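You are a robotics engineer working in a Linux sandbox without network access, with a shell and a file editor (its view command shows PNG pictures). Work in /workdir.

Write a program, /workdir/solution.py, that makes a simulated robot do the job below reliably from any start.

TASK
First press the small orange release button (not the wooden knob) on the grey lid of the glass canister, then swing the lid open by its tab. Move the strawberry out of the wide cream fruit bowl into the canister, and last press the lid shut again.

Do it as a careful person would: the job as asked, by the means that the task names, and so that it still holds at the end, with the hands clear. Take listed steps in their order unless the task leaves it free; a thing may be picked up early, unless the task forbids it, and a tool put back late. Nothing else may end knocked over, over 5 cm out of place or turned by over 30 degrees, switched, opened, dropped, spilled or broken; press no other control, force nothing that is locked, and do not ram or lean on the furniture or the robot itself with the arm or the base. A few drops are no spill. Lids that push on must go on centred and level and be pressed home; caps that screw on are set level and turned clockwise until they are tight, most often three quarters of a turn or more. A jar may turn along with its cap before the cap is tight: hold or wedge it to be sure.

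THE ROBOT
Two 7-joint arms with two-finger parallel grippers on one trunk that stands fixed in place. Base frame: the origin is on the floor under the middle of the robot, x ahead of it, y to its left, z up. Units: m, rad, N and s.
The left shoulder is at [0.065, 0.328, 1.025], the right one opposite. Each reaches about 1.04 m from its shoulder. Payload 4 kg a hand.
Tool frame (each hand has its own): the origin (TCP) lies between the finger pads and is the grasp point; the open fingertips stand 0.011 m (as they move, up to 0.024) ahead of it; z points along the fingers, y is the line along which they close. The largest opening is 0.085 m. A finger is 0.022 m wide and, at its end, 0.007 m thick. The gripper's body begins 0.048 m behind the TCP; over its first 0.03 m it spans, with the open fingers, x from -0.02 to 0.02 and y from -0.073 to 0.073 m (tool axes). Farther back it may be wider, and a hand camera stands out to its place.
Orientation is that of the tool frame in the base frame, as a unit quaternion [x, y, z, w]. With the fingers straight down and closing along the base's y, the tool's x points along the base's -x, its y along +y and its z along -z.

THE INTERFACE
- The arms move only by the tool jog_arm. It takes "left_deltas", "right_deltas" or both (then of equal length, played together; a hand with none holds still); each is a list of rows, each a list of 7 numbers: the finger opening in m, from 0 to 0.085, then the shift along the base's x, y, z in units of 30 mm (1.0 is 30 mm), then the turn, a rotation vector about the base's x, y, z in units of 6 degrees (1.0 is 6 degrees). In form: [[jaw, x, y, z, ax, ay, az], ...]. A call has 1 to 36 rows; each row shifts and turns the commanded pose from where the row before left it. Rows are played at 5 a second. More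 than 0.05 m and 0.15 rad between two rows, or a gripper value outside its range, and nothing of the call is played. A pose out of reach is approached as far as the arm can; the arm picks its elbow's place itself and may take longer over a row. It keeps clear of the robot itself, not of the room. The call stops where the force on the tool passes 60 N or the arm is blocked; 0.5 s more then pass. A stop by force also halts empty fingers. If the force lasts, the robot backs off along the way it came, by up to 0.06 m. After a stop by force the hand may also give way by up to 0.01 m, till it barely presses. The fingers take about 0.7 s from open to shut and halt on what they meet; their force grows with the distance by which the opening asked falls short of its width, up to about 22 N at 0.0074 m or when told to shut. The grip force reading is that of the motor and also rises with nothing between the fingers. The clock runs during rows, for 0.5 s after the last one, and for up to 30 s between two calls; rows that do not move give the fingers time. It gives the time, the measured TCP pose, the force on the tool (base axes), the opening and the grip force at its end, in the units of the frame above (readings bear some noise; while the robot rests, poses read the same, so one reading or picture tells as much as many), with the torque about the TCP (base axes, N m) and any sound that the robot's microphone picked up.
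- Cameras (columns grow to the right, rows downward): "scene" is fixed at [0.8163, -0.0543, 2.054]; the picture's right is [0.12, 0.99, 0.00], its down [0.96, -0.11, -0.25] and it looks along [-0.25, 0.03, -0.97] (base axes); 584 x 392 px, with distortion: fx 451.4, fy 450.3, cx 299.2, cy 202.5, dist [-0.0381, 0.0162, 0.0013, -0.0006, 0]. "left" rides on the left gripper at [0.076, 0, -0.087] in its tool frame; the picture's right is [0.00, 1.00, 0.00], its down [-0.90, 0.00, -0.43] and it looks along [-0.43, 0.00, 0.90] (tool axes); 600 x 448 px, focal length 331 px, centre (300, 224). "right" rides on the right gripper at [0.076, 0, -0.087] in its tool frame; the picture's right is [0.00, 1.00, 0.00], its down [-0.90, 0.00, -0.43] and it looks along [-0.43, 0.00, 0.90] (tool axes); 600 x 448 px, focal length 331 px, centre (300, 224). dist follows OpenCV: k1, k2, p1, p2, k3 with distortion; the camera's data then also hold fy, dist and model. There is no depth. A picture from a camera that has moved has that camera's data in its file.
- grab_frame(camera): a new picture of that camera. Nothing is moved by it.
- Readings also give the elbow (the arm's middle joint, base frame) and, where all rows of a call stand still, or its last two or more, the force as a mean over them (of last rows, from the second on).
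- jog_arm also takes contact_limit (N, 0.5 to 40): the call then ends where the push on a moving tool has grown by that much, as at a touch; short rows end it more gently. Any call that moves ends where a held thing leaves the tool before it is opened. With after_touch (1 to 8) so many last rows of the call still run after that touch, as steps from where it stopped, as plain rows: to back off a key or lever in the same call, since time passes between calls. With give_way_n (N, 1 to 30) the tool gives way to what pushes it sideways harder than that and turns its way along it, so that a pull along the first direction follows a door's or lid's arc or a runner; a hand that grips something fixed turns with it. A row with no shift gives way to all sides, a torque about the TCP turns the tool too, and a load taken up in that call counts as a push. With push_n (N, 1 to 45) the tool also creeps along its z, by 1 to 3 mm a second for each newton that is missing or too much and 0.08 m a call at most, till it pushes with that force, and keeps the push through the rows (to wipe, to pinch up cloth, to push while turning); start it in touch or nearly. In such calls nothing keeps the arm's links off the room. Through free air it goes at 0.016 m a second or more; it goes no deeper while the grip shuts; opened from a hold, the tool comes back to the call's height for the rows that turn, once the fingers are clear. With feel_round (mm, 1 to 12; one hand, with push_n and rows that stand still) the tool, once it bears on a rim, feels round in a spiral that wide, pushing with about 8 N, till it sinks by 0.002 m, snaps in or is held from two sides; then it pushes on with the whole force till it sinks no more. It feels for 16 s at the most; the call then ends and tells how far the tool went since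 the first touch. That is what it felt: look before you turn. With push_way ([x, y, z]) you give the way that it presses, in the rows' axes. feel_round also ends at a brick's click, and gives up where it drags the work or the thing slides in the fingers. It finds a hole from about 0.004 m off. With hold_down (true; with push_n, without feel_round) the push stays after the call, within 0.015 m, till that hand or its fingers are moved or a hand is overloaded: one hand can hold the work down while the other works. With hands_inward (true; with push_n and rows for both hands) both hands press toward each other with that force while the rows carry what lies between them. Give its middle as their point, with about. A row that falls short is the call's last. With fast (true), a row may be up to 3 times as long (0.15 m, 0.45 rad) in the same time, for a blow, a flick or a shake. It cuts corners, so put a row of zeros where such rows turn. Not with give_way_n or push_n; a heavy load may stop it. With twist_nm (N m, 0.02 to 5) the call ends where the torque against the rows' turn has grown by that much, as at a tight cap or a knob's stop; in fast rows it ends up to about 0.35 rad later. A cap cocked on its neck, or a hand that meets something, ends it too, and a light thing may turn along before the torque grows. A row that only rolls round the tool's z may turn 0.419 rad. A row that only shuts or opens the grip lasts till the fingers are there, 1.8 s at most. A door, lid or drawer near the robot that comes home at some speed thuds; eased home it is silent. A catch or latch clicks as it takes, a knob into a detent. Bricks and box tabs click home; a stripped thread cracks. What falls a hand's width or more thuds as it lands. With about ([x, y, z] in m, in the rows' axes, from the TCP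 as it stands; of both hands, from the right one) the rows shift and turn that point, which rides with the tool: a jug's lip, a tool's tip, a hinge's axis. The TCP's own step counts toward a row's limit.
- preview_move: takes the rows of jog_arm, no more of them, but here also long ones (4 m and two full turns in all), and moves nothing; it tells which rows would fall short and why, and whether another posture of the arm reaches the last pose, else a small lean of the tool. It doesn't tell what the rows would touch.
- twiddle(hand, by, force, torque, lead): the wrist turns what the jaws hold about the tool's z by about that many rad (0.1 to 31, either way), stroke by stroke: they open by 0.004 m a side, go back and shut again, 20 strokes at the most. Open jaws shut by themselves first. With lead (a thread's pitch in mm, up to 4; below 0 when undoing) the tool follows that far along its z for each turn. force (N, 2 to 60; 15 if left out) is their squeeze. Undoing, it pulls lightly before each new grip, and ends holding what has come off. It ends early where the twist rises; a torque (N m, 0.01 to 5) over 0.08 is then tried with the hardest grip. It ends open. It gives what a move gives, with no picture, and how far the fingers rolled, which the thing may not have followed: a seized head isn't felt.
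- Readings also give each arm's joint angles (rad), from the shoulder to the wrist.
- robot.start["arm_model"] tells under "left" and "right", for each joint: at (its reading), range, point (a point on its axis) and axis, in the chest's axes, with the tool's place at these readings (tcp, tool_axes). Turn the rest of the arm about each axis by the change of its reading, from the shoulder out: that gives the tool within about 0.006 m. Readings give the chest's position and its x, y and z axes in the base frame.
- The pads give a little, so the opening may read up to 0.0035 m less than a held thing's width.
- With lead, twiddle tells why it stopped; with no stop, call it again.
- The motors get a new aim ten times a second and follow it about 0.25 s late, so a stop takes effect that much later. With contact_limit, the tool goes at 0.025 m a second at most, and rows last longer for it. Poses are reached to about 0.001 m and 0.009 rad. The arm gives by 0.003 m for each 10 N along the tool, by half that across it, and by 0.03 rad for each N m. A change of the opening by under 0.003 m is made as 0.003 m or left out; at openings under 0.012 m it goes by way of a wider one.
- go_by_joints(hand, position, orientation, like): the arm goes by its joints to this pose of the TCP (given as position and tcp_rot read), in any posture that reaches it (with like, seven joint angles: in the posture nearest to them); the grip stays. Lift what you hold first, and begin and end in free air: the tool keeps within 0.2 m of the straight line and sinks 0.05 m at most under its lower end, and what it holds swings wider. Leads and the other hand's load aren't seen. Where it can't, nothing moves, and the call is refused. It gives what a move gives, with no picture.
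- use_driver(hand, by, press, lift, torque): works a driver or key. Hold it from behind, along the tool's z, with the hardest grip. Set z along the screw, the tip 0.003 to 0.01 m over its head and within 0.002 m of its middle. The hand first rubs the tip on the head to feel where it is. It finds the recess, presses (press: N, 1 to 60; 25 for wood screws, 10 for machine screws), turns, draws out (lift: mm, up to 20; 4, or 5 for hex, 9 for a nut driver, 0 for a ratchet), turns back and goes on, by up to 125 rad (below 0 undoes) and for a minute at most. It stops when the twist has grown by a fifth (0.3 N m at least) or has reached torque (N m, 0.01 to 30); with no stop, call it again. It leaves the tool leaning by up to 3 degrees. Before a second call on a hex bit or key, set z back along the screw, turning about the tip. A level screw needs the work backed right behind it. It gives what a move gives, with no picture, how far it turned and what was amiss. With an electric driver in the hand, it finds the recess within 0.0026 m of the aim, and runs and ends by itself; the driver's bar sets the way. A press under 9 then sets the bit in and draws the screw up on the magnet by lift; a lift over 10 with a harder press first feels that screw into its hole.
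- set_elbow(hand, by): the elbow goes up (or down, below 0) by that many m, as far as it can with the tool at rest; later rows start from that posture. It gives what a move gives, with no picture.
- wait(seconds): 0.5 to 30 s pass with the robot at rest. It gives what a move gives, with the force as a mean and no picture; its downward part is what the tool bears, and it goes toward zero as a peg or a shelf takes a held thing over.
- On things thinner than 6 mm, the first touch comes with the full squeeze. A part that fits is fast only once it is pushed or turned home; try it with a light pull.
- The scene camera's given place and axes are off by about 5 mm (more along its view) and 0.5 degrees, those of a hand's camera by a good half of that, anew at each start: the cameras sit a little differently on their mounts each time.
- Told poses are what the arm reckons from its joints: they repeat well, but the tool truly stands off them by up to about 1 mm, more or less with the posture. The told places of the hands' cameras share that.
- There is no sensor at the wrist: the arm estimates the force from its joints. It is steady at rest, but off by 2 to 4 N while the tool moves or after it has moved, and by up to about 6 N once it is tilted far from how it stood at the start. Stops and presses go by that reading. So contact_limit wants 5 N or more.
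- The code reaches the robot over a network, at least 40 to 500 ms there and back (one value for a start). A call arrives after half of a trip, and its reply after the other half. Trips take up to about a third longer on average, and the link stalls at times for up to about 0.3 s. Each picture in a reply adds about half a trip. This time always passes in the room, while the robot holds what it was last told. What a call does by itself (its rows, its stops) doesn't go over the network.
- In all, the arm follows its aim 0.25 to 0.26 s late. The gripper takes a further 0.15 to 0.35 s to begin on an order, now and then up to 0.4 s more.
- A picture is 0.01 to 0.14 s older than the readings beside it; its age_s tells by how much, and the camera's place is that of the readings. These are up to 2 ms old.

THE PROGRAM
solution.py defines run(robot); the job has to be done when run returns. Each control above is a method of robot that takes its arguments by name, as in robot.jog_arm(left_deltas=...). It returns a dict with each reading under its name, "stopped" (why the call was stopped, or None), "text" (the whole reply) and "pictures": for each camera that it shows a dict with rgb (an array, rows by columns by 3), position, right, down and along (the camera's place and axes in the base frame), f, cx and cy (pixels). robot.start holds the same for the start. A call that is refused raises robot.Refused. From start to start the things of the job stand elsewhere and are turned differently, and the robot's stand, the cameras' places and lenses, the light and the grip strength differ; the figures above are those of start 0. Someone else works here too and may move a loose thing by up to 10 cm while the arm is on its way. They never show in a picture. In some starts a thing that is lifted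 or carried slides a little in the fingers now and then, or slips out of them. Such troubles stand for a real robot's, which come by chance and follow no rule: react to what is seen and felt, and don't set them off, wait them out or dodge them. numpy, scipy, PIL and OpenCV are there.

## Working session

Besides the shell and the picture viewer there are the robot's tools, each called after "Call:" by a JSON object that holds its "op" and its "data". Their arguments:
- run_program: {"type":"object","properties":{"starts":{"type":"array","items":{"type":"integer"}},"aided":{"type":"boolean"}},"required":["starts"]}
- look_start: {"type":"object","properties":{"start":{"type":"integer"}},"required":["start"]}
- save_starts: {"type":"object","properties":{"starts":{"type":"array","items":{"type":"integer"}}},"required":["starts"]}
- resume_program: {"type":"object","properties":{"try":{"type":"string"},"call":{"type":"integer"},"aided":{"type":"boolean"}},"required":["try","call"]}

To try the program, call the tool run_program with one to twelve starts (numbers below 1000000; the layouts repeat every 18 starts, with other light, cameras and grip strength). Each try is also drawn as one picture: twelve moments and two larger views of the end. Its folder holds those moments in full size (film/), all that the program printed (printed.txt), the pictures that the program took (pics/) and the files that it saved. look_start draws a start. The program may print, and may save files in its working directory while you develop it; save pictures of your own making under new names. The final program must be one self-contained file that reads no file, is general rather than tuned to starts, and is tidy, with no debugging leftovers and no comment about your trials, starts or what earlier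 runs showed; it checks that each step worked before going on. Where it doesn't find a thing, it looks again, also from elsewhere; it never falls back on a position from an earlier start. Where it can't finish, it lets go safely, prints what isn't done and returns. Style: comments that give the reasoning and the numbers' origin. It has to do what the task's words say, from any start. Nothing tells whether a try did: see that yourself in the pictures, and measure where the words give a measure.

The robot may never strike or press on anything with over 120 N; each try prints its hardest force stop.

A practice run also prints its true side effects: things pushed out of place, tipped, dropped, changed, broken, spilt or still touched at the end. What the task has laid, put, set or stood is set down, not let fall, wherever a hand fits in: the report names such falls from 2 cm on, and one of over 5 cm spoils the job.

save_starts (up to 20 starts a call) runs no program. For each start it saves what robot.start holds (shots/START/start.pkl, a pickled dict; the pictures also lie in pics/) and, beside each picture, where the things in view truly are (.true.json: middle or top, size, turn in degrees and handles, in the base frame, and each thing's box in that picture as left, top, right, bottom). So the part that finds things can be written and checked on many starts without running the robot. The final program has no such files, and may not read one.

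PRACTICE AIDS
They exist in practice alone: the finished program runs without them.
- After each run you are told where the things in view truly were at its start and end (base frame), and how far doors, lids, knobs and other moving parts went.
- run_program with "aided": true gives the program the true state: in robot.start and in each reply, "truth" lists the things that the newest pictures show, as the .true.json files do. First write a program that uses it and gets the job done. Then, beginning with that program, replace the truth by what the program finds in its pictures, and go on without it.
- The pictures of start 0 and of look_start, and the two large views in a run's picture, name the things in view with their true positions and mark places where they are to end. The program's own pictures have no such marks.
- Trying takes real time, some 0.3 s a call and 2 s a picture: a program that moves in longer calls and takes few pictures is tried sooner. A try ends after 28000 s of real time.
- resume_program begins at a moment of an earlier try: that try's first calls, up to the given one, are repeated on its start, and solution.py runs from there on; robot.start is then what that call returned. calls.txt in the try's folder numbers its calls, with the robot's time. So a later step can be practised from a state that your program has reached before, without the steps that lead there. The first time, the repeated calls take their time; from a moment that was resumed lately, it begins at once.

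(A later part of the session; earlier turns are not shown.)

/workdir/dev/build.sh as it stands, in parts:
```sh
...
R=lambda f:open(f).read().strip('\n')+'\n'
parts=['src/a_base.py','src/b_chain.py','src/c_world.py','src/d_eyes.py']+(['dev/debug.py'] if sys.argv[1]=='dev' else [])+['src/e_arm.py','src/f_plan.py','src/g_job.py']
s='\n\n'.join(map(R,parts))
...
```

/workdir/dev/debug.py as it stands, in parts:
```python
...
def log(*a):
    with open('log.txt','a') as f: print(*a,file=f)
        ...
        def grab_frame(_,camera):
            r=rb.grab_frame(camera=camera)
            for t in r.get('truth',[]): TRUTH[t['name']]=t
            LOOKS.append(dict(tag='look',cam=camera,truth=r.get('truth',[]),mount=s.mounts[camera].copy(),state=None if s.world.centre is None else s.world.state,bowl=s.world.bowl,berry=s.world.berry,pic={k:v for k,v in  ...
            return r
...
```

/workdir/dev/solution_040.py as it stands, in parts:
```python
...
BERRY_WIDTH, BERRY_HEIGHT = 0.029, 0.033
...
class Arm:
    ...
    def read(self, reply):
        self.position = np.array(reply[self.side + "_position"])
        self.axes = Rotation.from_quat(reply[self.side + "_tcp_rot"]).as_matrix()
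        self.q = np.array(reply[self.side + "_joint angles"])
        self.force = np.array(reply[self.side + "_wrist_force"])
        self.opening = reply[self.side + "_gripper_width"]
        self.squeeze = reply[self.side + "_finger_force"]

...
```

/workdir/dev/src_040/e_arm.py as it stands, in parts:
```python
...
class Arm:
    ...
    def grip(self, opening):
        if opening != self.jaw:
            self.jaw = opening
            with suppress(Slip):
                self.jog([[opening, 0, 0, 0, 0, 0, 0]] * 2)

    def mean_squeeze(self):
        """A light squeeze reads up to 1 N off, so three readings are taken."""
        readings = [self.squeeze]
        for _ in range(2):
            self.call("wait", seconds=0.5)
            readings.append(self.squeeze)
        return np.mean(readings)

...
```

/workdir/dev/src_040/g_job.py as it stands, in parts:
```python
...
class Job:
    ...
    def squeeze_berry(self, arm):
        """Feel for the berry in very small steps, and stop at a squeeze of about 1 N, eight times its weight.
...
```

Call:
{"op": "resume_program", "data": {"try": "095_start810016", "call": 205}}

```text
start 810016: the program ran to its end; ended at 299 s after 6 calls; force stops 0; side effects: berry broken; picture: runs/099_start810016/film.png
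truly, at the start (base frame, m): canister vent button middle [0.594, -0.054, 1.067], slid to -0.0 (shut 0.0, open 0.003); canister lid middle [0.554, -0.062, 1.055], turned to -0.0 degrees (shut 0.0, open 100.0); hulled strawberry middle [0.8, -0.014, 0.936], turned -90.0 degrees; vacuum canister middle [0.553, -0.061, 0.979], turned 47.0 degrees; canister pump middle [0.542, -0.051, 1.115], slid to -0.0 (shut 0.0, open 0.028)
truly, at the end (base frame, m): canister vent button middle [0.511, 0.024, 1.142], slid to -0.0 (shut 0.0, open 0.003); canister lid middle [0.499, -0.01, 1.12], turned to 96.1 degrees (shut 0.0, open 100.0); hulled strawberry middle [0.8, -0.015, 0.936], turned -90.0 degrees; vacuum canister middle [0.553, -0.061, 0.979], turned 47.0 degrees; stoneware fruit bowl middle [0.86, -0.014, 0.948], turned -90.0 degrees; canister pump middle [0.456, 0.03, 1.098], slid to -0.0 (shut 0.0, open 0.028)
truly, parts that move: canister vent button slides from 0 (shut) to 3 (open) mm: -0 at the start, -0 to -0 on the way, -0 at the end; canister lid turns from 0 (shut) to 100 (open) degrees: -0 at the start, -0 to 96.1 on the way, 96.1 at the end; canister pump slides from 0 (shut) to 28 (open) mm: -0 at the start, -0 to -0 on the way, -0 at the end
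292.2 [0.7958, -0.0161, 0.951] 0.0272 0.1 [1.6, -0.1, -0.8]
[0.1, 0.1, 0.1, 0.0, 0.1, 0.0]
```

Call:
{"op": "resume_program", "data": {"try": "095_start810016", "call": 193}}

```text
start 810016: the program ran to its end; ended at 285 s after 6 calls; force stops 0; side effects: berry broken; picture: runs/100_start810016/film.png
truly, at the start (base frame, m): canister vent button middle [0.594, -0.054, 1.067], slid to -0.0 (shut 0.0, open 0.003); canister lid middle [0.554, -0.062, 1.055], turned to -0.0 degrees (shut 0.0, open 100.0); hulled strawberry middle [0.8, -0.014, 0.936], turned -90.0 degrees; vacuum canister middle [0.553, -0.061, 0.979], turned 47.0 degrees; canister pump middle [0.542, -0.051, 1.115], slid to -0.0 (shut 0.0, open 0.028)
truly, at the end (base frame, m): canister vent button middle [0.511, 0.024, 1.142], slid to -0.0 (shut 0.0, open 0.003); canister lid middle [0.499, -0.01, 1.12], turned to 96.1 degrees (shut 0.0, open 100.0); hulled strawberry middle [0.8, -0.015, 0.936], turned -90.0 degrees; vacuum canister middle [0.553, -0.061, 0.979], turned 47.0 degrees; stoneware fruit bowl middle [0.86, -0.014, 0.948], turned -90.0 degrees; canister pump middle [0.456, 0.03, 1.098], slid to -0.0 (shut 0.0, open 0.028)
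truly, parts that move: canister vent button slides from 0 (shut) to 3 (open) mm: -0 at the start, -0 to -0 on the way, -0 at the end; canister lid turns from 0 (shut) to 100 (open) degrees: -0 at the start, -0 to 96.1 on the way, 96.1 at the end; canister pump slides from 0 (shut) to 28 (open) mm: -0 at the start, -0 to -0 on the way, -0 at the end
278.9 [0.7958, -0.0161, 0.9509] 0.0272 0.1 [1.4, 0.1, -0.9]
[0.1, 0.1, 0.1, 0.0, 0.1, 0.0]
```

Call:
{"op": "resume_program", "data": {"try": "095_start810016", "call": 187}}

```text
start 810016: the program ran to its end; ended at 279 s after 6 calls; force stops 0; side effects: berry broken; picture: runs/101_start810016/film.png
truly, at the start (base frame, m): canister vent button middle [0.594, -0.054, 1.067], slid to -0.0 (shut 0.0, open 0.003); canister lid middle [0.554, -0.062, 1.055], turned to -0.0 degrees (shut 0.0, open 100.0); hulled strawberry middle [0.8, -0.014, 0.936], turned -90.0 degrees; vacuum canister middle [0.553, -0.061, 0.979], turned 47.0 degrees; canister pump middle [0.542, -0.051, 1.115], slid to -0.0 (shut 0.0, open 0.028)
truly, at the end (base frame, m): canister vent button middle [0.511, 0.024, 1.142], slid to -0.0 (shut 0.0, open 0.003); canister lid middle [0.499, -0.01, 1.12], turned to 96.1 degrees (shut 0.0, open 100.0); hulled strawberry middle [0.8, -0.015, 0.936], turned -90.0 degrees; vacuum canister middle [0.553, -0.061, 0.979], turned 47.0 degrees; stoneware fruit bowl middle [0.86, -0.014, 0.948], turned -90.0 degrees; canister pump middle [0.456, 0.03, 1.098], slid to -0.0 (shut 0.0, open 0.028)
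truly, parts that move: canister vent button slides from 0 (shut) to 3 (open) mm: -0 at the start, -0 to -0 on the way, -0 at the end; canister lid turns from 0 (shut) to 100 (open) degrees: -0 at the start, -0 to 96.1 on the way, 96.1 at the end; canister pump slides from 0 (shut) to 28 (open) mm: -0 at the start, -0 to -0 on the way, -0 at the end
272.1 [0.7958, -0.0161, 0.9509] 0.0311 0.1 [1.4, 0.2, -0.7]
[0.1, 0.1, 0.1, 0.0, 0.1, 0.0]
```

Call:
{"op": "resume_program", "data": {"try": "095_start810016", "call": 183}}

```text
start 810016: the program ran to its end; ended at 274 s after 6 calls; force stops 0; side effects: berry is still touched; picture: runs/102_start810016/film.png
truly, at the start (base frame, m): canister vent button middle [0.594, -0.054, 1.067], slid to -0.0 (shut 0.0, open 0.003); canister lid middle [0.554, -0.062, 1.055], turned to -0.0 degrees (shut 0.0, open 100.0); hulled strawberry middle [0.8, -0.014, 0.936], turned -90.0 degrees; vacuum canister middle [0.553, -0.061, 0.979], turned 47.0 degrees; canister pump middle [0.542, -0.051, 1.115], slid to -0.0 (shut 0.0, open 0.028)
truly, at the end (base frame, m): canister vent button middle [0.511, 0.024, 1.142], slid to -0.0 (shut 0.0, open 0.003); canister lid middle [0.499, -0.01, 1.12], turned to 96.1 degrees (shut 0.0, open 100.0); hulled strawberry middle [0.8, -0.014, 0.937], turned -90.0 degrees; vacuum canister middle [0.553, -0.061, 0.979], turned 47.0 degrees; stoneware fruit bowl middle [0.86, -0.014, 0.948], turned -90.0 degrees; canister pump middle [0.456, 0.03, 1.098], slid to -0.0 (shut 0.0, open 0.028)
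truly, parts that move: canister vent button slides from 0 (shut) to 3 (open) mm: -0 at the start, -0 to -0 on the way, -0 at the end; canister lid turns from 0 (shut) to 100 (open) degrees: -0 at the start, -0 to 96.1 on the way, 96.1 at the end; canister pump slides from 0 (shut) to 28 (open) mm: -0 at the start, -0 to -0 on the way, -0 at the end
267.5 [0.7958, -0.016, 0.9508] 0.028 1.0 [1.6, 0.2, -0.8]
[1.4, 1.0, 1.4, 1.0, 1.0, 1.2]
```

```bash
cd /workdir && cat > solution.py <<'EOF'
def run(robot):
    s = robot.start
    print(s["stopped"], [l for l in s["text"].splitlines() if not l.startswith(("left", "chest")) and "elbow" not in l and "joint" not in l])
    print([(r["right_gripper_width"], r["right_finger_force"]) for r in (robot.wait(seconds=0.5) for _ in range(3))])
EOF
```

```text
(no output)
```

Call:
{"op": "resume_program", "data": {"try": "095_start810016", "call": 186}}

```text
start 810016: the program ran to its end; ended at 274 s after 3 calls; force stops 0; side effects: none; picture: runs/103_start810016/film.png
truly, at the start (base frame, m): canister vent button middle [0.594, -0.054, 1.067], slid to -0.0 (shut 0.0, open 0.003); canister lid middle [0.554, -0.062, 1.055], turned to -0.0 degrees (shut 0.0, open 100.0); hulled strawberry middle [0.8, -0.014, 0.936], turned -90.0 degrees; vacuum canister middle [0.553, -0.061, 0.979], turned 47.0 degrees; canister pump middle [0.542, -0.051, 1.115], slid to -0.0 (shut 0.0, open 0.028)
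truly, at the end (base frame, m): canister vent button middle [0.511, 0.024, 1.142], slid to -0.0 (shut 0.0, open 0.003); canister lid middle [0.499, -0.01, 1.12], turned to 96.1 degrees (shut 0.0, open 100.0); hulled strawberry middle [0.8, -0.015, 0.936], turned -90.0 degrees; vacuum canister middle [0.553, -0.061, 0.979], turned 47.0 degrees; stoneware fruit bowl middle [0.86, -0.014, 0.948], turned -90.0 degrees; canister pump middle [0.456, 0.03, 1.098], slid to -0.0 (shut 0.0, open 0.028)
truly, parts that move: canister vent button slides from 0 (shut) to 3 (open) mm: -0 at the start, -0 to -0 on the way, -0 at the end; canister lid turns from 0 (shut) to 100 (open) degrees: -0 at the start, -0 to 96.1 on the way, 96.1 at the end; canister pump slides from 0 (shut) to 28 (open) mm: -0 at the start, -0 to -0 on the way, -0 at the end
None ['clock: 270.6', 'right_position: [0.7958, -0.016, 0.9508]', 'right_tcp_rot: [0.962, 0.152, 0.223, -0.034]', 'right_wrist_force: [1.4, 0.1, -0.8]', 'right_mean force: [1.49, 0.25, -0.77]', 'right_torque: [-0.02, 0.19, -0.06]', 'right_gripper_width: 0.0308', 'right_finger_force: 0.1']
[(0.0308, 0.1), (0.0308, 0.1), (0.0308, 0.1)]
```

Call:
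{"op": "resume_program", "data": {"try": "095_start810016", "call": 187}}

```text
start 810016: the program ran to its end; ended at 275 s after 3 calls; force stops 0; side effects: berry broken; picture: runs/104_start810016/film.png
truly, at the start (base frame, m): canister vent button middle [0.594, -0.054, 1.067], slid to -0.0 (shut 0.0, open 0.003); canister lid middle [0.554, -0.062, 1.055], turned to -0.0 degrees (shut 0.0, open 100.0); hulled strawberry middle [0.8, -0.014, 0.936], turned -90.0 degrees; vacuum canister middle [0.553, -0.061, 0.979], turned 47.0 degrees; canister pump middle [0.542, -0.051, 1.115], slid to -0.0 (shut 0.0, open 0.028)
truly, at the end (base frame, m): canister vent button middle [0.511, 0.024, 1.142], slid to -0.0 (shut 0.0, open 0.003); canister lid middle [0.499, -0.01, 1.12], turned to 96.1 degrees (shut 0.0, open 100.0); hulled strawberry middle [0.8, -0.015, 0.936], turned -90.0 degrees; vacuum canister middle [0.553, -0.061, 0.979], turned 47.0 degrees; stoneware fruit bowl middle [0.86, -0.014, 0.948], turned -90.0 degrees; canister pump middle [0.456, 0.03, 1.098], slid to -0.0 (shut 0.0, open 0.028)
truly, parts that move: canister vent button slides from 0 (shut) to 3 (open) mm: -0 at the start, -0 to -0 on the way, -0 at the end; canister lid turns from 0 (shut) to 100 (open) degrees: -0 at the start, -0 to 96.1 on the way, 96.1 at the end; canister pump slides from 0 (shut) to 28 (open) mm: -0 at the start, -0 to -0 on the way, -0 at the end
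None ['clock: 272.1', 'right_position: [0.7958, -0.0161, 0.9509]', 'right_tcp_rot: [0.962, 0.152, 0.223, -0.034]', 'right_wrist_force: [1.4, 0.2, -0.7]', 'right_mean force: [1.44, 0.2, -0.71]', 'right_torque: [-0.02, 0.19, -0.07]', 'right_gripper_width: 0.0311', 'right_finger_force: 0.1']
[(0.0272, 0.1), (0.0272, 0.1), (0.0272, 0.1)]
```

```bash
cd /workdir && cp dev/solution_040.py solution.py; grep -l twiddle dev/*.py src/*.py runs/*/solution.py | head; for v in 020 036; do grep -n "def squeeze_berry" -A22 dev/src_$v/g_job.py | cut -c1-150; done; python3 - <<'EOF'
import glob,re
for f in sorted(glob.glob('/workdir/runs/03[0-7]*/log.txt')):
    t=open(f).read()
    G=re.findall(r'^grip (\S+) (\S+) (\S+)',t,re.M)
    G=[(float(a),round(1000*float(b),1),float(c)) for a,b,c in G]
    k=[i for i,g in enumerate(G) if g[2]>=0.3]
    if k: print(f.split('/')[3][:16],' '.join(f'{a}/{b}/{c}' for a,b,c in G[max(k[0]-1,0):][:9]),'| in',re.findall(r'^in \[.*\] (.*)',t,re.M),re.findall('TROUBLE (.{30})',t))
EOF
```

```text
187:    def squeeze_berry(self, arm):
188-        """Feel for the berry in very small steps, and stop at a squeeze of 1 N: eight times its weight.
189-
190-        Soft food dents from 7 N on, and these jaws go to 20 N once they are asked a millimetre under a thing's
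191-        width. No picture tells the width between the pads that well.
192-        """
193-        opening = np.clip(self.world.berry_width, BERRY_WIDTH, BERRY_HEIGHT) + 0.0025  # on its side it is wider
194-        while opening > BERRY_WIDTH - 0.005:
195-            arm.grip(opening + 0.0035)  # the fingers make no step under 3 mm
196-            arm.grip(opening)
197-            log('grip', round(1000 * arm.jaw, 1), arm.opening, arm.squeeze, arm.force)
198-            if arm.squeeze >= 1.0:
199-                return
200-            opening -= 0.0001 if arm.squeeze >= 0.3 else 0.0003  # empty fingers read up to 0.2 N
201-
202-    def pick_berry(self):
203-        plan = self.pick = self.approach(self.plan_carry, BERRY_WIDE, self.eyes.look_at_berry)
204-        try:
205-            plan.arm.move(plan.position[-1], step=0.006)
206-            self.carrier = plan.arm
207-            self.squeeze_berry(plan.arm)
208-        finally:
209-            plan.arm.move(plan.position[0], step=0.01)
036_start1008 28.8/29.0/0.1 28.5/28.4/0.9 28.4/28.7/0.3 28.3/28.7/0.1 28.0/28.1/1.2 | in ['0.0281 1.5'] []
036_start1009 28.8/29.2/0.0 28.5/28.8/1.1 | in ['0.0288 1.2'] []
036_start1010 28.5/28.9/0.1 28.2/28.3/0.9 28.1/28.3/0.4 28.0/28.1/1.1 | in ['0.0281 0.1'] []
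036_start1011 28.5/28.9/0.1 28.2/28.4/0.9 28.1/28.4/0.1 27.8/28.1/1.3 | in ['0.0281 0.2'] []
036_start1012 28.5/28.8/0.1 28.2/28.3/0.7 28.1/28.3/0.9 28.0/28.3/0.1 27.7/28.1/1.2 | in ['0.0281 1.2'] []
036_start1013 28.4/28.8/0.0 28.1/28.1/1.4 | in ['0.0281 0.1'] []
036_start1014 28.2/28.9/0.1 27.9/27.9/1.5 | in ['0.0279 1.1'] []
036_start1018 27.9/28.3/0.1 27.6/28.1/1.0 | in ['0.0281 0.5'] []
036_start1020 28.9/29.1/0.1 28.6/28.8/1.5 | in ['0.0288 0.9'] []
036_start1022 28.5/28.8/0.1 28.2/28.3/0.4 28.1/28.3/0.9 28.0/28.3/0.3 27.9/28.1/1.1 | in ['0.0281 1.1'] []
036_start1023 28.8/29.0/0.1 28.5/28.3/0.5 28.4/28.7/0.5 28.3/28.7/0.7 28.2/28.7/0.1 27.9/28.3/0.8 27.8/28.3/1.1 | in ['0.0283 0.4'] []
036_start1025 28.5/28.7/0.1 28.2/28.3/0.5 28.1/28.3/0.6 28.0/28.3/0.9 27.9/28.3/0.1 27.6/28.0/0.7 27.5/28.0/0.0 27.2/27.6/1.8 | in ['0.0276 1.8'] []
```

```bash
cd /workdir && cat > solution.py <<'EOF'
def run(robot):
    g = lambda o: robot.jog_arm(right_deltas=[[o, 0, 0, 0, 0, 0, 0]] * 2)
    robot.wait(seconds=1.3)
    for c in [0.0282] * 4 + [0.0280] * 4 + [0.0278] * 4 + [0.0276] * 4 + [0.0274] * 4 + [0.0272] * 3 + [0.027] * 3 + [0.028]:
        t = g(c + 0.0035)["clock"]
        b = g(c)
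        w = [robot.wait(seconds=0.5) for _ in range(4)]
        print(round(1000 * c, 1), round(b["clock"] - t, 1), round(1000 * b["right_gripper_width"], 1), b["right_finger_force"],
              round(1000 * w[-1]["right_gripper_width"], 1), [r["right_finger_force"] for r in w])
EOF
```

```text
(no output)
```

Call:
{"op": "resume_program", "data": {"try": "095_start810016", "call": 186}}

```text
start 810016: the program ran to its end; ended at 457 s after 163 calls; force stops 0; side effects: berry broken; picture: runs/105_start810016/film.png
truly, at the start (base frame, m): canister vent button middle [0.594, -0.054, 1.067], slid to -0.0 (shut 0.0, open 0.003); canister lid middle [0.554, -0.062, 1.055], turned to -0.0 degrees (shut 0.0, open 100.0); hulled strawberry middle [0.8, -0.014, 0.936], turned -90.0 degrees; vacuum canister middle [0.553, -0.061, 0.979], turned 47.0 degrees; canister pump middle [0.542, -0.051, 1.115], slid to -0.0 (shut 0.0, open 0.028)
truly, at the end (base frame, m): canister vent button middle [0.511, 0.024, 1.142], slid to -0.0 (shut 0.0, open 0.003); canister lid middle [0.499, -0.01, 1.12], turned to 96.1 degrees (shut 0.0, open 100.0); hulled strawberry middle [0.8, -0.014, 0.936], turned -90.0 degrees; vacuum canister middle [0.553, -0.061, 0.979], turned 47.0 degrees; stoneware fruit bowl middle [0.86, -0.014, 0.948], turned -90.0 degrees; canister pump middle [0.456, 0.03, 1.098], slid to -0.0 (shut 0.0, open 0.028)
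truly, parts that move: canister vent button slides from 0 (shut) to 3 (open) mm: -0 at the start, -0 to -0 on the way, -0 at the end; canister lid turns from 0 (shut) to 100 (open) degrees: -0 at the start, -0 to 96.1 on the way, 96.1 at the end; canister pump slides from 0 (shut) to 28 (open) mm: -0 at the start, -0 to -0 on the way, -0 at the end
28.2 1.4 28.3 0.8 28.3 [0.4, 0.4, 0.6, 0.9]
28.2 1.5 28.8 0.2 28.3 [0.8, 0.5, 0.3, 0.4]
28.2 1.5 28.8 0.2 28.8 [0.3, 0.3, 0.3, 0.3]
28.2 1.5 28.8 0.0 28.8 [0.1, 0.1, 0.0, 0.0]
28.0 0.9 28.0 1.6 28.0 [0.3, 0.4, 0.5, 1.4]
28.0 1.2 28.3 0.4 28.3 [0.5, 1.0, 0.4, 0.5]
28.0 1.5 28.8 0.1 28.8 [0.1, 0.1, 0.4, 0.6]
28.0 1.0 28.0 1.3 28.0 [0.8, 0.7, 0.3, 1.1]
27.8 1.0 28.3 0.5 28.3 [1.6, 0.4, 1.0, 0.9]
27.8 1.5 28.8 0.5 28.8 [0.1, 0.3, 0.2, 0.5]
27.8 1.1 28.0 1.0 28.0 [0.9, 0.9, 1.2, 1.2]
27.8 1.4 28.3 0.1 28.3 [0.8, 0.0, 0.7, 0.8]
27.6 1.5 28.0 0.9 28.0 [1.6, 1.6, 1.1, 1.2]
27.6 1.0 28.3 1.0 28.3 [0.7, 0.9, 0.4, 0.6]
27.6 1.4 28.0 1.5 28.0 [1.1, 1.5, 1.4, 1.2]
27.6 0.9 28.3 0.7 28.3 [1.1, 0.8, 0.4, 1.0]
27.4 1.5 28.0 1.3 28.0 [1.3, 1.7, 1.4, 1.0]
27.4 1.5 30.8 0.3 27.2 [0.0, 0.1, 0.1, 0.1]
27.4 1.5 27.2 0.0 27.2 [0.1, 0.0, 0.1, 0.0]
27.4 1.0 27.2 0.0 27.2 [0.1, 0.1, 0.1, 0.0]
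27.2 0.9 27.2 0.1 27.2 [0.0, 0.0, 0.1, 0.0]
27.2 1.5 27.2 0.2 27.2 [0.1, 0.0, 0.0, 0.1]
27.2 1.0 27.2 0.0 27.2 [0.0, 0.1, 0.0, 0.0]
27.0 1.4 27.2 0.0 27.2 [0.0, 0.1, 0.0, 0.1]
27.0 1.0 27.2 0.1 27.2 [0.0, 0.0, 0.0, 0.1]
27.0 1.0 27.2 0.1 27.2 [0.0, 0.1, 0.0, 0.0]
28.0 1.5 28.0 0.1 28.0 [0.0, 0.0, 0.0, 0.0]
```

```bash
cd /workdir && cat > solution.py <<'EOF'
import numpy as np
def run(robot):
    g = lambda o: robot.jog_arm(right_deltas=[[o, 0, 0, 0, 0, 0, 0]] * 2)
    def berry():
        for cam in ("right", "scene"):
            for t in robot.grab_frame(camera=cam).get("truth", []):
                if "berry" in t["name"]:
                    return t["centre"]
    for c in [0.0283, 0.0282, 0.0283, 0.0282, 0.0281, 0.0282, 0.0283, 0.0284, 0.0282, 0.0281, 0.0282, 0.0284]:
        g(c + 0.0035)
        g(c)
        w = [robot.wait(seconds=0.5) for _ in range(4)]
        mean = np.mean([r["right_finger_force"] for r in w])
        R = lambda x, y, z: [c, x, y, z, 0, 0, 0]
        a = robot.jog_arm(right_deltas=[R(0, 0, 0.25)] * 2)
        p0 = berry()
        b = robot.jog_arm(right_deltas=[R(0, 0, 1.5), R(0, 0, -1.5), R(1.3, 0, 0), R(-1.3, 0, 0), R(0, 1.3, 0), R(0, -1.3, 0)] * 2 + [R(0, 0, 0)])
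        p1 = berry()
        print(round(1000 * c, 1), round(1000 * w[-1]["right_gripper_width"], 1), round(mean, 2), p0, p1, a["stopped"], b["stopped"])
        if b["stopped"] or a["stopped"]:
            break
        robot.jog_arm(right_deltas=[R(0, 0, -0.25)] * 2)
EOF
```

```text
(no output)
```

Call:
{"op": "resume_program", "data": {"try": "095_start810016", "call": 186, "aided": true}}

```text
start 810016: the program ran to its end; ended at 443 s after 132 calls; force stops 0; side effects: none; picture: runs/106_start810016/film.png
truly, at the start (base frame, m): canister vent button middle [0.594, -0.054, 1.067], slid to -0.0 (shut 0.0, open 0.003); canister lid middle [0.554, -0.062, 1.055], turned to -0.0 degrees (shut 0.0, open 100.0); hulled strawberry middle [0.8, -0.014, 0.936], turned -90.0 degrees; vacuum canister middle [0.553, -0.061, 0.979], turned 47.0 degrees; canister pump middle [0.542, -0.051, 1.115], slid to -0.0 (shut 0.0, open 0.028)
truly, at the end (base frame, m): canister vent button middle [0.511, 0.024, 1.142], slid to -0.0 (shut 0.0, open 0.003); canister lid middle [0.499, -0.01, 1.12], turned to 96.1 degrees (shut 0.0, open 100.0); hulled strawberry middle [0.833, -0.018, 0.932], turned 57.0 degrees; vacuum canister middle [0.553, -0.061, 0.979], turned 47.0 degrees; stoneware fruit bowl middle [0.86, -0.014, 0.948], turned -90.0 degrees; canister pump middle [0.456, 0.03, 1.098], slid to -0.0 (shut 0.0, open 0.028)
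truly, parts that move: canister vent button slides from 0 (shut) to 3 (open) mm: -0 at the start, -0 to -0 on the way, -0 at the end; canister lid turns from 0 (shut) to 100 (open) degrees: -0 at the start, -0 to 96.1 on the way, 96.1 at the end; canister pump slides from 0 (shut) to 28 (open) mm: -0 at the start, -0 to -0 on the way, -0 at the end
28.3 28.3 0.55 [0.8, -0.014, 0.952] [0.8, -0.014, 0.952] None None
28.2 28.8 0.68 [0.8, -0.014, 0.951] [0.8, -0.014, 0.951] None None
28.3 28.8 0.43 [0.8, -0.014, 0.952] [0.8, -0.014, 0.951] None None
28.2 28.8 0.05 [0.8, -0.014, 0.936] [0.804, -0.01, 0.936] None None
28.1 28.8 0.05 [0.805, -0.013, 0.936] [0.831, -0.019, 0.934] None None
28.2 28.0 0.02 [0.831, -0.017, 0.934] [0.83, -0.021, 0.932] None None
28.3 28.0 0.08 [0.834, -0.019, 0.932] [0.834, -0.018, 0.932] None None
28.4 28.0 0.05 [0.834, -0.018, 0.932] [0.834, -0.018, 0.932] None None
28.2 28.0 0.05 [0.834, -0.018, 0.932] [0.834, -0.018, 0.932] None None
28.1 28.0 0.05 [0.834, -0.018, 0.932] [0.833, -0.018, 0.932] None None
28.2 28.0 0.1 [0.833, -0.018, 0.932] [0.833, -0.018, 0.932] None None
28.4 28.0 0.08 [0.833, -0.018, 0.932] [0.833, -0.018, 0.932] None None
```

```bash
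cd /workdir && python3 - <<'EOF'
import re
p='src/g_job.py'; s=open(p).read()
a=s.index('    def squeeze_berry'); b=s.index('    def pick_berry')
s=s[:a]+'''    def squeeze_berry(self, arm):
        """Feel for the berry in very small steps, and stop at a squeeze of three to six times its weight of 0.12 N.

        Soft food dents from 7 N on, and these jaws go to 20 N once they are asked a millimetre under a thing's
        width. No picture tells the width between the pads that well. The squeeze is unsteady, so less of it is
        asked with each step after the first touch, which ends the search within about half a millimetre.
        """
        opening = np.clip(self.world.berry_width, BERRY_WIDTH, BERRY_HEIGHT) + 0.0025  # on its side it is wider
        since_touch = 0
        while opening > BERRY_WIDTH - 0.005:
            arm.grip(opening + 0.0035)  # the fingers make no step under 3 mm
            arm.grip(opening)
            squeeze = arm.mean_squeeze()
            log('grip', round(1000 * arm.jaw, 1), arm.opening, round(squeeze, 2), arm.force)
            if squeeze >= max(0.75 - 0.1 * since_touch, 0.35):
                return
            if since_touch or squeeze >= 0.2:  # empty fingers read 0.1 N
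                since_touch += 1
            opening -= 0.0001 if since_touch else 0.0002

'''+s[b:]
open(p,'w').write(s)
p='src/e_arm.py'; s=open(p).read()
s=s.replace('''        """A light squeeze reads up to 1 N off, so three readings are taken."""
        readings = [self.squeeze]
        for _ in range(2):
''','''        """A light squeeze reads up to 1 N off, so four readings are taken with the fingers at rest."""
        readings = []
        for _ in range(4):
''')
open(p,'w').write(s)
EOF
dev/build.sh final && diff solution.py dev/solution_040.py; awk 'length>120' solution.py | wc -l; cp solution.py dev/solution_107.py; cp -r src dev/src_107; md5sum solution.py
```

```text
1351 solution.py
752,754c752,754
<         """A light squeeze reads up to 1 N off, so four readings are taken with the fingers at rest."""
<         readings = []
<         for _ in range(4):
---
>         """A light squeeze reads up to 1 N off, so three readings are taken."""
>         readings = [self.squeeze]
>         for _ in range(2):
1213c1213
<         """Feel for the berry in very small steps, and stop at a squeeze of three to six times its weight of 0.12 N.
---
>         """Feel for the berry in very small steps, and stop at a squeeze of about 1 N, eight times its weight.
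1216,1217c1216
<         width. No picture tells the width between the pads that well. The squeeze is unsteady, so less of it is
<         asked with each step after the first touch, which ends the search within about half a millimetre.
---
>         width. No picture tells the width between the pads that well.
1220c1219
<         since_touch = 0
---
>         step = 0.0003
1225c1224
<             if squeeze >= max(0.75 - 0.1 * since_touch, 0.35):
---
>             if squeeze >= 0.9:
1227,1229c1226,1228
<             if since_touch or squeeze >= 0.2:  # empty fingers read 0.1 N
<                 since_touch += 1
<             opening -= 0.0001 if since_touch else 0.0002
---
>             if squeeze >= 0.2:  # empty fingers read 0.1 N
>                 step = 0.0001
>             opening -= step
0
c0b57f6d1029920d06c9796d89345297  solution.py
```

Call:
{"op": "run_program", "data": {"starts": [900000,900002,900003,900005,900007,900008,900011,900013,900014,900016,900017,900009]}}

```text
start 900000: the program ran to its end; ended at 461 s after 324 calls; force stops 0; side effects: none; picture: runs/107_start900000/film.png
truly, at the start (base frame, m): canister vent button middle [0.712, 0.076, 1.067], slid to -0.0 (shut 0.0, open 0.003); canister lid middle [0.675, 0.092, 1.055], turned to -0.0 degrees (shut 0.0, open 100.0); hulled strawberry middle [0.893, -0.045, 0.936], turned -135.0 degrees; vacuum canister middle [0.675, 0.093, 0.979], turned 12.0 degrees; canister pump middle [0.671, 0.108, 1.115], slid to -0.0 (shut 0.0, open 0.028)
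truly, at the end (base frame, m): canister vent button middle [0.714, 0.075, 1.067], slid to -0.0 (shut 0.0, open 0.003); canister lid middle [0.676, 0.091, 1.055], turned to -0.0 degrees (shut 0.0, open 100.0); hulled strawberry middle [0.683, 0.103, 0.934], turned -114.0 degrees; vacuum canister middle [0.676, 0.092, 0.979], turned 13.0 degrees; canister pump middle [0.673, 0.107, 1.115], slid to -0.0 (shut 0.0, open 0.028); stoneware fruit bowl middle [0.936, -0.087, 0.948], turned -135.0 degrees
truly, parts that move: canister vent button slides from 0 (shut) to 3 (open) mm: -0 at the start, -0 to -0 on the way, -0 at the end; canister lid turns from 0 (shut) to 100 (open) degrees: -0 at the start, -0 to 96.8 on the way, -0 at the end; canister pump slides from 0 (shut) to 28 (open) mm: -0 at the start, -0 to -0 on the way, -0 at the end
Done.

start 900002: the program ran to its end; ended at 549 s after 297 calls; force stops 0; side effects: none; picture: runs/107_start900002/film.png
truly, at the start (base frame, m): canister vent button middle [0.617, -0.039, 1.067], slid to -0.0 (shut 0.0, open 0.003); canister lid middle [0.577, -0.039, 1.055], turned to -0.0 degrees (shut 0.0, open 100.0); hulled strawberry middle [0.8, 0.007, 0.936], turned -90.0 degrees; vacuum canister middle [0.576, -0.038, 0.979], turned 36.0 degrees; canister pump middle [0.567, -0.026, 1.115], slid to -0.0 (shut 0.0, open 0.028)
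truly, at the end (base frame, m): canister vent button middle [0.618, -0.04, 1.067], slid to -0.0 (shut 0.0, open 0.003); canister lid middle [0.577, -0.039, 1.055], turned to -0.0 degrees (shut 0.0, open 100.0); hulled strawberry middle [0.583, -0.034, 0.936], turned -120.0 degrees; vacuum canister middle [0.576, -0.039, 0.979], turned 35.0 degrees; canister pump middle [0.568, -0.026, 1.115], slid to -0.0 (shut 0.0, open 0.028); stoneware fruit bowl middle [0.86, 0.007, 0.948], turned -90.0 degrees
truly, parts that move: canister vent button slides from 0 (shut) to 3 (open) mm: -0 at the start, -0 to 3 on the way, -0 at the end; canister lid turns from 0 (shut) to 100 (open) degrees: -0 at the start, -0 to 96.2 on the way, -0 at the end; canister pump slides from 0 (shut) to 28 (open) mm: -0 at the start, -0 to -0 on the way, -0 at the end
Done.

start 900003: the program ran to its end; ended at 413 s after 277 calls; force stops 0; side effects: none; picture: runs/107_start900003/film.png
truly, at the start (base frame, m): canister vent button middle [0.627, -0.124, 1.067], slid to -0.0 (shut 0.0, open 0.003); canister lid middle [0.601, -0.092, 1.055], turned to -0.0 degrees (shut 0.0, open 100.0); hulled strawberry middle [0.728, 0.163, 0.936], turned -45.0 degrees; vacuum canister middle [0.602, -0.091, 0.979], turned -16.0 degrees; canister pump middle [0.606, -0.077, 1.115], slid to -0.0 (shut 0.0, open 0.028)
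truly, at the end (base frame, m): canister vent button middle [0.628, -0.126, 1.067], slid to -0.0 (shut 0.0, open 0.003); canister lid middle [0.602, -0.094, 1.055], turned to -0.0 degrees (shut 0.0, open 100.0); vacuum canister middle [0.602, -0.093, 0.979], turned -15.0 degrees; canister pump middle [0.606, -0.079, 1.115], slid to -0.0 (shut 0.0, open 0.028); stoneware fruit bowl middle [0.771, 0.205, 0.948], turned -45.0 degrees
truly, parts that move: canister vent button slides from 0 (shut) to 3 (open) mm: -0 at the start, -0 to 3 on the way, -0 at the end; canister lid turns from 0 (shut) to 100 (open) degrees: -0 at the start, -0 to 96.7 on the way, -0 at the end; canister pump slides from 0 (shut) to 28 (open) mm: -0 at the start, -0 to -0 on the way, -0 at the end
Done.

start 900005: the program ran to its end; ended at 401 s after 274 calls; force stops 0; side effects: none; picture: runs/107_start900005/film.png
truly, at the start (base frame, m): canister vent button middle [0.681, 0.061, 1.067], slid to -0.0 (shut 0.0, open 0.003); canister lid middle [0.64, 0.068, 1.055], turned to -0.0 degrees (shut 0.0, open 100.0); hulled strawberry middle [0.87, -0.049, 0.936], turned -135.0 degrees; vacuum canister middle [0.64, 0.069, 0.979], turned 27.0 degrees; canister pump middle [0.633, 0.082, 1.115], slid to -0.0 (shut 0.0, open 0.028)
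truly, at the end (base frame, m): canister vent button middle [0.682, 0.061, 1.067], slid to -0.0 (shut 0.0, open 0.003); canister lid middle [0.642, 0.066, 1.055], turned to -0.0 degrees (shut 0.0, open 100.0); hulled strawberry middle [0.641, 0.052, 0.932], turned 17.0 degrees; vacuum canister middle [0.641, 0.067, 0.979], turned 29.0 degrees; canister pump middle [0.634, 0.08, 1.115], slid to -0.0 (shut 0.0, open 0.028); stoneware fruit bowl middle [0.913, -0.091, 0.948], turned -135.0 degrees
truly, parts that move: canister vent button slides from 0 (shut) to 3 (open) mm: -0 at the start, -0 to 3 on the way, -0 at the end; canister lid turns from 0 (shut) to 100 (open) degrees: -0 at the start, -0 to 96.2 on the way, -0 at the end; canister pump slides from 0 (shut) to 28 (open) mm: -0 at the start, -0 to -0 on the way, -0 at the end
Done.

start 900007: the program ran to its end; ended at 412 s after 282 calls; force stops 0; side effects: none; picture: runs/107_start900007/film.png
truly, at the start (base frame, m): canister vent button middle [0.651, -0.152, 1.067], slid to -0.0 (shut 0.0, open 0.003); canister lid middle [0.69, -0.161, 1.055], turned to -0.0 degrees (shut 0.0, open 100.0); hulled strawberry middle [0.885, 0.175, 0.936], turned -45.0 degrees; vacuum canister middle [0.691, -0.162, 0.979], turned -156.0 degrees; canister pump middle [0.697, -0.176, 1.115], slid to -0.0 (shut 0.0, open 0.028)
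truly, at the end (base frame, m): canister vent button middle [0.651, -0.152, 1.067], slid to -0.0 (shut 0.0, open 0.003); canister lid middle [0.691, -0.161, 1.055], turned to -0.0 degrees (shut 0.0, open 100.0); hulled strawberry middle [0.683, -0.15, 0.932], turned -167.0 degrees; vacuum canister middle [0.691, -0.162, 0.979], turned -156.0 degrees; canister pump middle [0.697, -0.176, 1.115], slid to -0.0 (shut 0.0, open 0.028); stoneware fruit bowl middle [0.928, 0.218, 0.948], turned -45.0 degrees
truly, parts that move: canister vent button slides from 0 (shut) to 3 (open) mm: -0 at the start, -0 to 3 on the way, -0 at the end; canister lid turns from 0 (shut) to 100 (open) degrees: -0 at the start, -0 to 96.9 on the way, -0 at the end; canister pump slides from 0 (shut) to 28 (open) mm: -0 at the start, -0 to -0 on the way, -0 at the end
Done.

start 900008: the program ran to its end; ended at 394 s after 287 calls; force stops 0; side effects: none; picture: runs/107_start900008/film.png
truly, at the start (base frame, m): canister vent button middle [0.571, -0.087, 1.067], slid to -0.0 (shut 0.0, open 0.003); canister lid middle [0.576, -0.127, 1.055], turned to -0.0 degrees (shut 0.0, open 100.0); hulled strawberry middle [0.801, 0.189, 0.936], turned -45.0 degrees; vacuum canister middle [0.575, -0.128, 0.979], turned 132.0 degrees; canister pump middle [0.564, -0.138, 1.115], slid to -0.0 (shut 0.0, open 0.028)
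truly, at the end (base frame, m): canister vent button middle [0.573, -0.086, 1.067], slid to -0.0 (shut 0.0, open 0.003); canister lid middle [0.577, -0.127, 1.055], turned to -0.0 degrees (shut 0.0, open 100.0); vacuum canister middle [0.576, -0.127, 0.979], turned 131.0 degrees; canister pump middle [0.565, -0.137, 1.115], slid to -0.0 (shut 0.0, open 0.028)
truly, parts that move: canister vent button slides from 0 (shut) to 3 (open) mm: -0 at the start, -0 to -0 on the way, -0 at the end; canister lid turns from 0 (shut) to 100 (open) degrees: -0 at the start, -0 to 97.6 on the way, -0 at the end; canister pump slides from 0 (shut) to 28 (open) mm: -0 at the start, -0 to -0 on the way, -0 at the end
Done.

start 900011: the program ran to its end; ended at 451 s after 322 calls; force stops 0; side effects: none; picture: runs/107_start900011/film.png
truly, at the start (base frame, m): canister vent button middle [0.538, 0.01, 1.067], slid to -0.0 (shut 0.0, open 0.003); canister lid middle [0.573, -0.012, 1.055], turned to -0.0 degrees (shut 0.0, open 100.0); hulled strawberry middle [0.789, 0.05, 0.936], turned -90.0 degrees; vacuum canister middle [0.573, -0.013, 0.979], turned -176.0 degrees; canister pump middle [0.574, -0.028, 1.115], slid to -0.0 (shut 0.0, open 0.028)
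truly, at the end (base frame, m): canister vent button middle [0.539, 0.01, 1.067], slid to -0.0 (shut 0.0, open 0.003); canister lid middle [0.574, -0.011, 1.055], turned to -0.0 degrees (shut 0.0, open 100.0); vacuum canister middle [0.574, -0.012, 0.979], turned -176.0 degrees; canister pump middle [0.575, -0.027, 1.115], slid to -0.0 (shut 0.0, open 0.028); stoneware fruit bowl middle [0.849, 0.05, 0.948], turned -90.0 degrees
truly, parts that move: canister vent button slides from 0 (shut) to 3 (open) mm: -0 at the start, -0 to 3 on the way, -0 at the end; canister lid turns from 0 (shut) to 100 (open) degrees: -0 at the start, -0 to 96.9 on the way, -0 at the end; canister pump slides from 0 (shut) to 28 (open) mm: -0 at the start, -0 to -0 on the way, -0 at the end
Done.

start 900013: the program ran to its end; ended at 394 s after 277 calls; force stops 0; side effects: none; picture: runs/107_start900013/film.png
truly, at the start (base frame, m): canister vent button middle [0.659, -0.056, 1.067], slid to -0.0 (shut 0.0, open 0.003); canister lid middle [0.679, -0.091, 1.055], turned to -0.0 degrees (shut 0.0, open 100.0); hulled strawberry middle [0.739, 0.251, 0.936], turned -45.0 degrees; vacuum canister middle [0.679, -0.092, 0.979], turned 156.0 degrees; canister pump middle [0.673, -0.106, 1.115], slid to -0.0 (shut 0.0, open 0.028)
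truly, at the end (base frame, m): canister vent button middle [0.66, -0.055, 1.067], slid to -0.0 (shut 0.0, open 0.003); canister lid middle [0.68, -0.091, 1.055], turned to -0.0 degrees (shut 0.0, open 100.0); hulled strawberry middle [0.705, -0.118, 0.935], turned -121.0 degrees; vacuum canister middle [0.68, -0.092, 0.979], turned 156.0 degrees; canister pump middle [0.674, -0.105, 1.115], slid to -0.0 (shut 0.0, open 0.028); stoneware fruit bowl middle [0.781, 0.293, 0.948], turned -45.0 degrees
truly, parts that move: canister vent button slides from 0 (shut) to 3 (open) mm: -0 at the start, -0 to 3 on the way, -0 at the end; canister lid turns from 0 (shut) to 100 (open) degrees: -0 at the start, -0 to 97 on the way, -0 at the end; canister pump slides from 0 (shut) to 28 (open) mm: -0 at the start, -0 to -0 on the way, -0 at the end; island top drawer slides from 0 (shut) to 440 (open) mm: 0 at the start, 0 to 0 on the way, 0 at the end
Done.

start 900014: the program ran to its end; ended at 522 s after 305 calls; force stops 0; side effects: none; picture: runs/107_start900014/film.png
truly, at the start (base frame, m): canister vent button middle [0.64, -0.039, 1.067], slid to -0.0 (shut 0.0, open 0.003); canister lid middle [0.603, -0.021, 1.055], turned to -0.0 degrees (shut 0.0, open 100.0); hulled strawberry middle [0.731, 0.165, 0.936], turned -45.0 degrees; vacuum canister middle [0.603, -0.021, 0.979], turned 11.0 degrees; canister pump middle [0.6, -0.006, 1.115], slid to -0.0 (shut 0.0, open 0.028)
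truly, at the end (base frame, m): canister vent button middle [0.641, -0.039, 1.067], slid to -0.0 (shut 0.0, open 0.003); canister lid middle [0.604, -0.022, 1.055], turned to -0.0 degrees (shut 0.0, open 100.0); hulled strawberry middle [0.601, 0.013, 0.932], turned 178.0 degrees; vacuum canister middle [0.604, -0.021, 0.979], turned 11.0 degrees; canister pump middle [0.601, -0.006, 1.115], slid to -0.0 (shut 0.0, open 0.028); stoneware fruit bowl middle [0.774, 0.208, 0.948], turned -45.0 degrees
truly, parts that move: canister vent button slides from 0 (shut) to 3 (open) mm: -0 at the start, -0 to 3 on the way, -0 at the end; canister lid turns from 0 (shut) to 100 (open) degrees: -0 at the start, -0 to 96.8 on the way, -0 at the end; canister pump slides from 0 (shut) to 28 (open) mm: -0 at the start, -0 to -0 on the way, -0 at the end
Done.

start 900016: the program ran to its end; ended at 379 s after 273 calls; force stops 0; side effects: none; picture: runs/107_start900016/film.png
truly, at the start (base frame, m): canister vent button middle [0.594, -0.054, 1.067], slid to -0.0 (shut 0.0, open 0.003); canister lid middle [0.554, -0.062, 1.055], turned to -0.0 degrees (shut 0.0, open 100.0); hulled strawberry middle [0.8, -0.014, 0.936], turned -90.0 degrees; vacuum canister middle [0.553, -0.061, 0.979], turned 47.0 degrees; canister pump middle [0.542, -0.051, 1.115], slid to -0.0 (shut 0.0, open 0.028)
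truly, at the end (base frame, m): canister vent button middle [0.594, -0.055, 1.067], slid to -0.0 (shut 0.0, open 0.003); canister lid middle [0.554, -0.062, 1.055], turned to -0.0 degrees (shut 0.0, open 100.0); hulled strawberry middle [0.542, -0.06, 0.934], turned -117.0 degrees; vacuum canister middle [0.553, -0.062, 0.979], turned 47.0 degrees; canister pump middle [0.543, -0.051, 1.115], slid to -0.0 (shut 0.0, open 0.028); stoneware fruit bowl middle [0.86, -0.014, 0.948], turned -90.0 degrees
truly, parts that move: canister vent button slides from 0 (shut) to 3 (open) mm: -0 at the start, -0 to 3 on the way, -0 at the end; canister lid turns from 0 (shut) to 100 (open) degrees: -0 at the start, -0 to 96.7 on the way, -0 at the end; canister pump slides from 0 (shut) to 28 (open) mm: -0 at the start, -0 to -0 on the way, -0 at the end
Done.

start 900017: the program ran to its end; ended at 406 s after 283 calls; force stops 0; side effects: none; picture: runs/107_start900017/film.png
truly, at the start (base frame, m): canister vent button middle [0.52, 0.16, 1.067], slid to -0.0 (shut 0.0, open 0.003); canister lid middle [0.558, 0.147, 1.055], turned to -0.0 degrees (shut 0.0, open 100.0); hulled strawberry middle [0.821, -0.098, 0.936], turned -135.0 degrees; vacuum canister middle [0.559, 0.146, 0.979], turned -163.0 degrees; canister pump middle [0.563, 0.131, 1.115], slid to -0.0 (shut 0.0, open 0.028)
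truly, at the end (base frame, m): canister vent button middle [0.52, 0.16, 1.067], slid to -0.0 (shut 0.0, open 0.003); canister lid middle [0.559, 0.147, 1.055], turned to -0.0 degrees (shut 0.0, open 100.0); vacuum canister middle [0.559, 0.146, 0.979], turned -163.0 degrees; canister pump middle [0.564, 0.132, 1.115], slid to -0.0 (shut 0.0, open 0.028)
truly, parts that move: canister vent button slides from 0 (shut) to 3 (open) mm: -0 at the start, -0 to 3 on the way, -0 at the end; canister lid turns from 0 (shut) to 100 (open) degrees: -0 at the start, -0 to 96.4 on the way, -0 at the end; canister pump slides from 0 (shut) to 28 (open) mm: -0 at the start, -0 to -0 on the way, -0 at the end; island top drawer slides from 0 (shut) to 440 (open) mm: 0 at the start, 0 to 0 on the way, 0 at the end
Done.

start 900009: the program ran to its end; ended at 418 s after 295 calls; force stops 0; side effects: none; picture: runs/107_start900009/film.png
truly, at the start (base frame, m): canister vent button middle [0.532, 0.078, 1.067], slid to -0.0 (shut 0.0, open 0.003); canister lid middle [0.493, 0.087, 1.055], turned to -0.0 degrees (shut 0.0, open 100.0); hulled strawberry middle [0.913, -0.135, 0.936], turned -135.0 degrees; vacuum canister middle [0.492, 0.088, 0.979], turned 24.0 degrees; canister pump middle [0.486, 0.101, 1.115], slid to -0.0 (shut 0.0, open 0.028)
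truly, at the end (base frame, m): canister vent button middle [0.534, 0.076, 1.067], slid to -0.0 (shut 0.0, open 0.003); canister lid middle [0.494, 0.085, 1.055], turned to -0.0 degrees (shut 0.0, open 100.0); hulled strawberry middle [0.504, 0.109, 0.936], turned -72.0 degrees; vacuum canister middle [0.494, 0.086, 0.979], turned 24.0 degrees; canister pump middle [0.488, 0.099, 1.115], slid to -0.0 (shut 0.0, open 0.028)
truly, parts that move: canister vent button slides from 0 (shut) to 3 (open) mm: -0 at the start, -0 to 3 on the way, -0 at the end; canister lid turns from 0 (shut) to 100 (open) degrees: -0 at the start, -0 to 97.1 on the way, -0 at the end; canister pump slides from 0 (shut) to 28 (open) mm: -0 at the start, -0 to -0 on the way, -0 at the end; island top drawer slides from 0 (shut) to 440 (open) mm: 0 at the start, 0 to 0 on the way, 0 at the end
Done.
```

```bash
cd /workdir; md5sum solution.py dev/solution_107.py; wc -l solution.py; ls runs | tail -15; cat dev/mont.py
```

```text
c0b57f6d1029920d06c9796d89345297  solution.py
c0b57f6d1029920d06c9796d89345297  dev/solution_107.py
1351 solution.py
104_start810016
105_start810016
106_start810016
107_start900000
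107_start900002
107_start900003
107_start900005
107_start900007
107_start900008
107_start900009
107_start900011
107_start900013
107_start900014
107_start900016
107_start900017
import sys
from PIL import Image, ImageDraw
out=sys.argv[1]; cols=int(sys.argv[2]); sc=float(sys.argv[3]); fs=sys.argv[4:]
ims=[Image.open(f).convert('RGB') for f in fs]
w=int(max(i.width for i in ims)*sc); h=int(max(i.height for i in ims)*sc)
W=Image.new('RGB',(w*cols,h*((len(ims)+cols-1)//cols)))
for k,(im,f) in enumerate(zip(ims,fs)):
    im=im.resize((int(im.width*sc),int(im.height*sc)),Image.BICUBIC)
    ImageDraw.Draw(im).text((4,4),f.replace('runs/','').replace('pics/',''),fill=(255,0,255))
    W.paste(im,((k%cols)*w,(k//cols)*h))
W.save(out)
```

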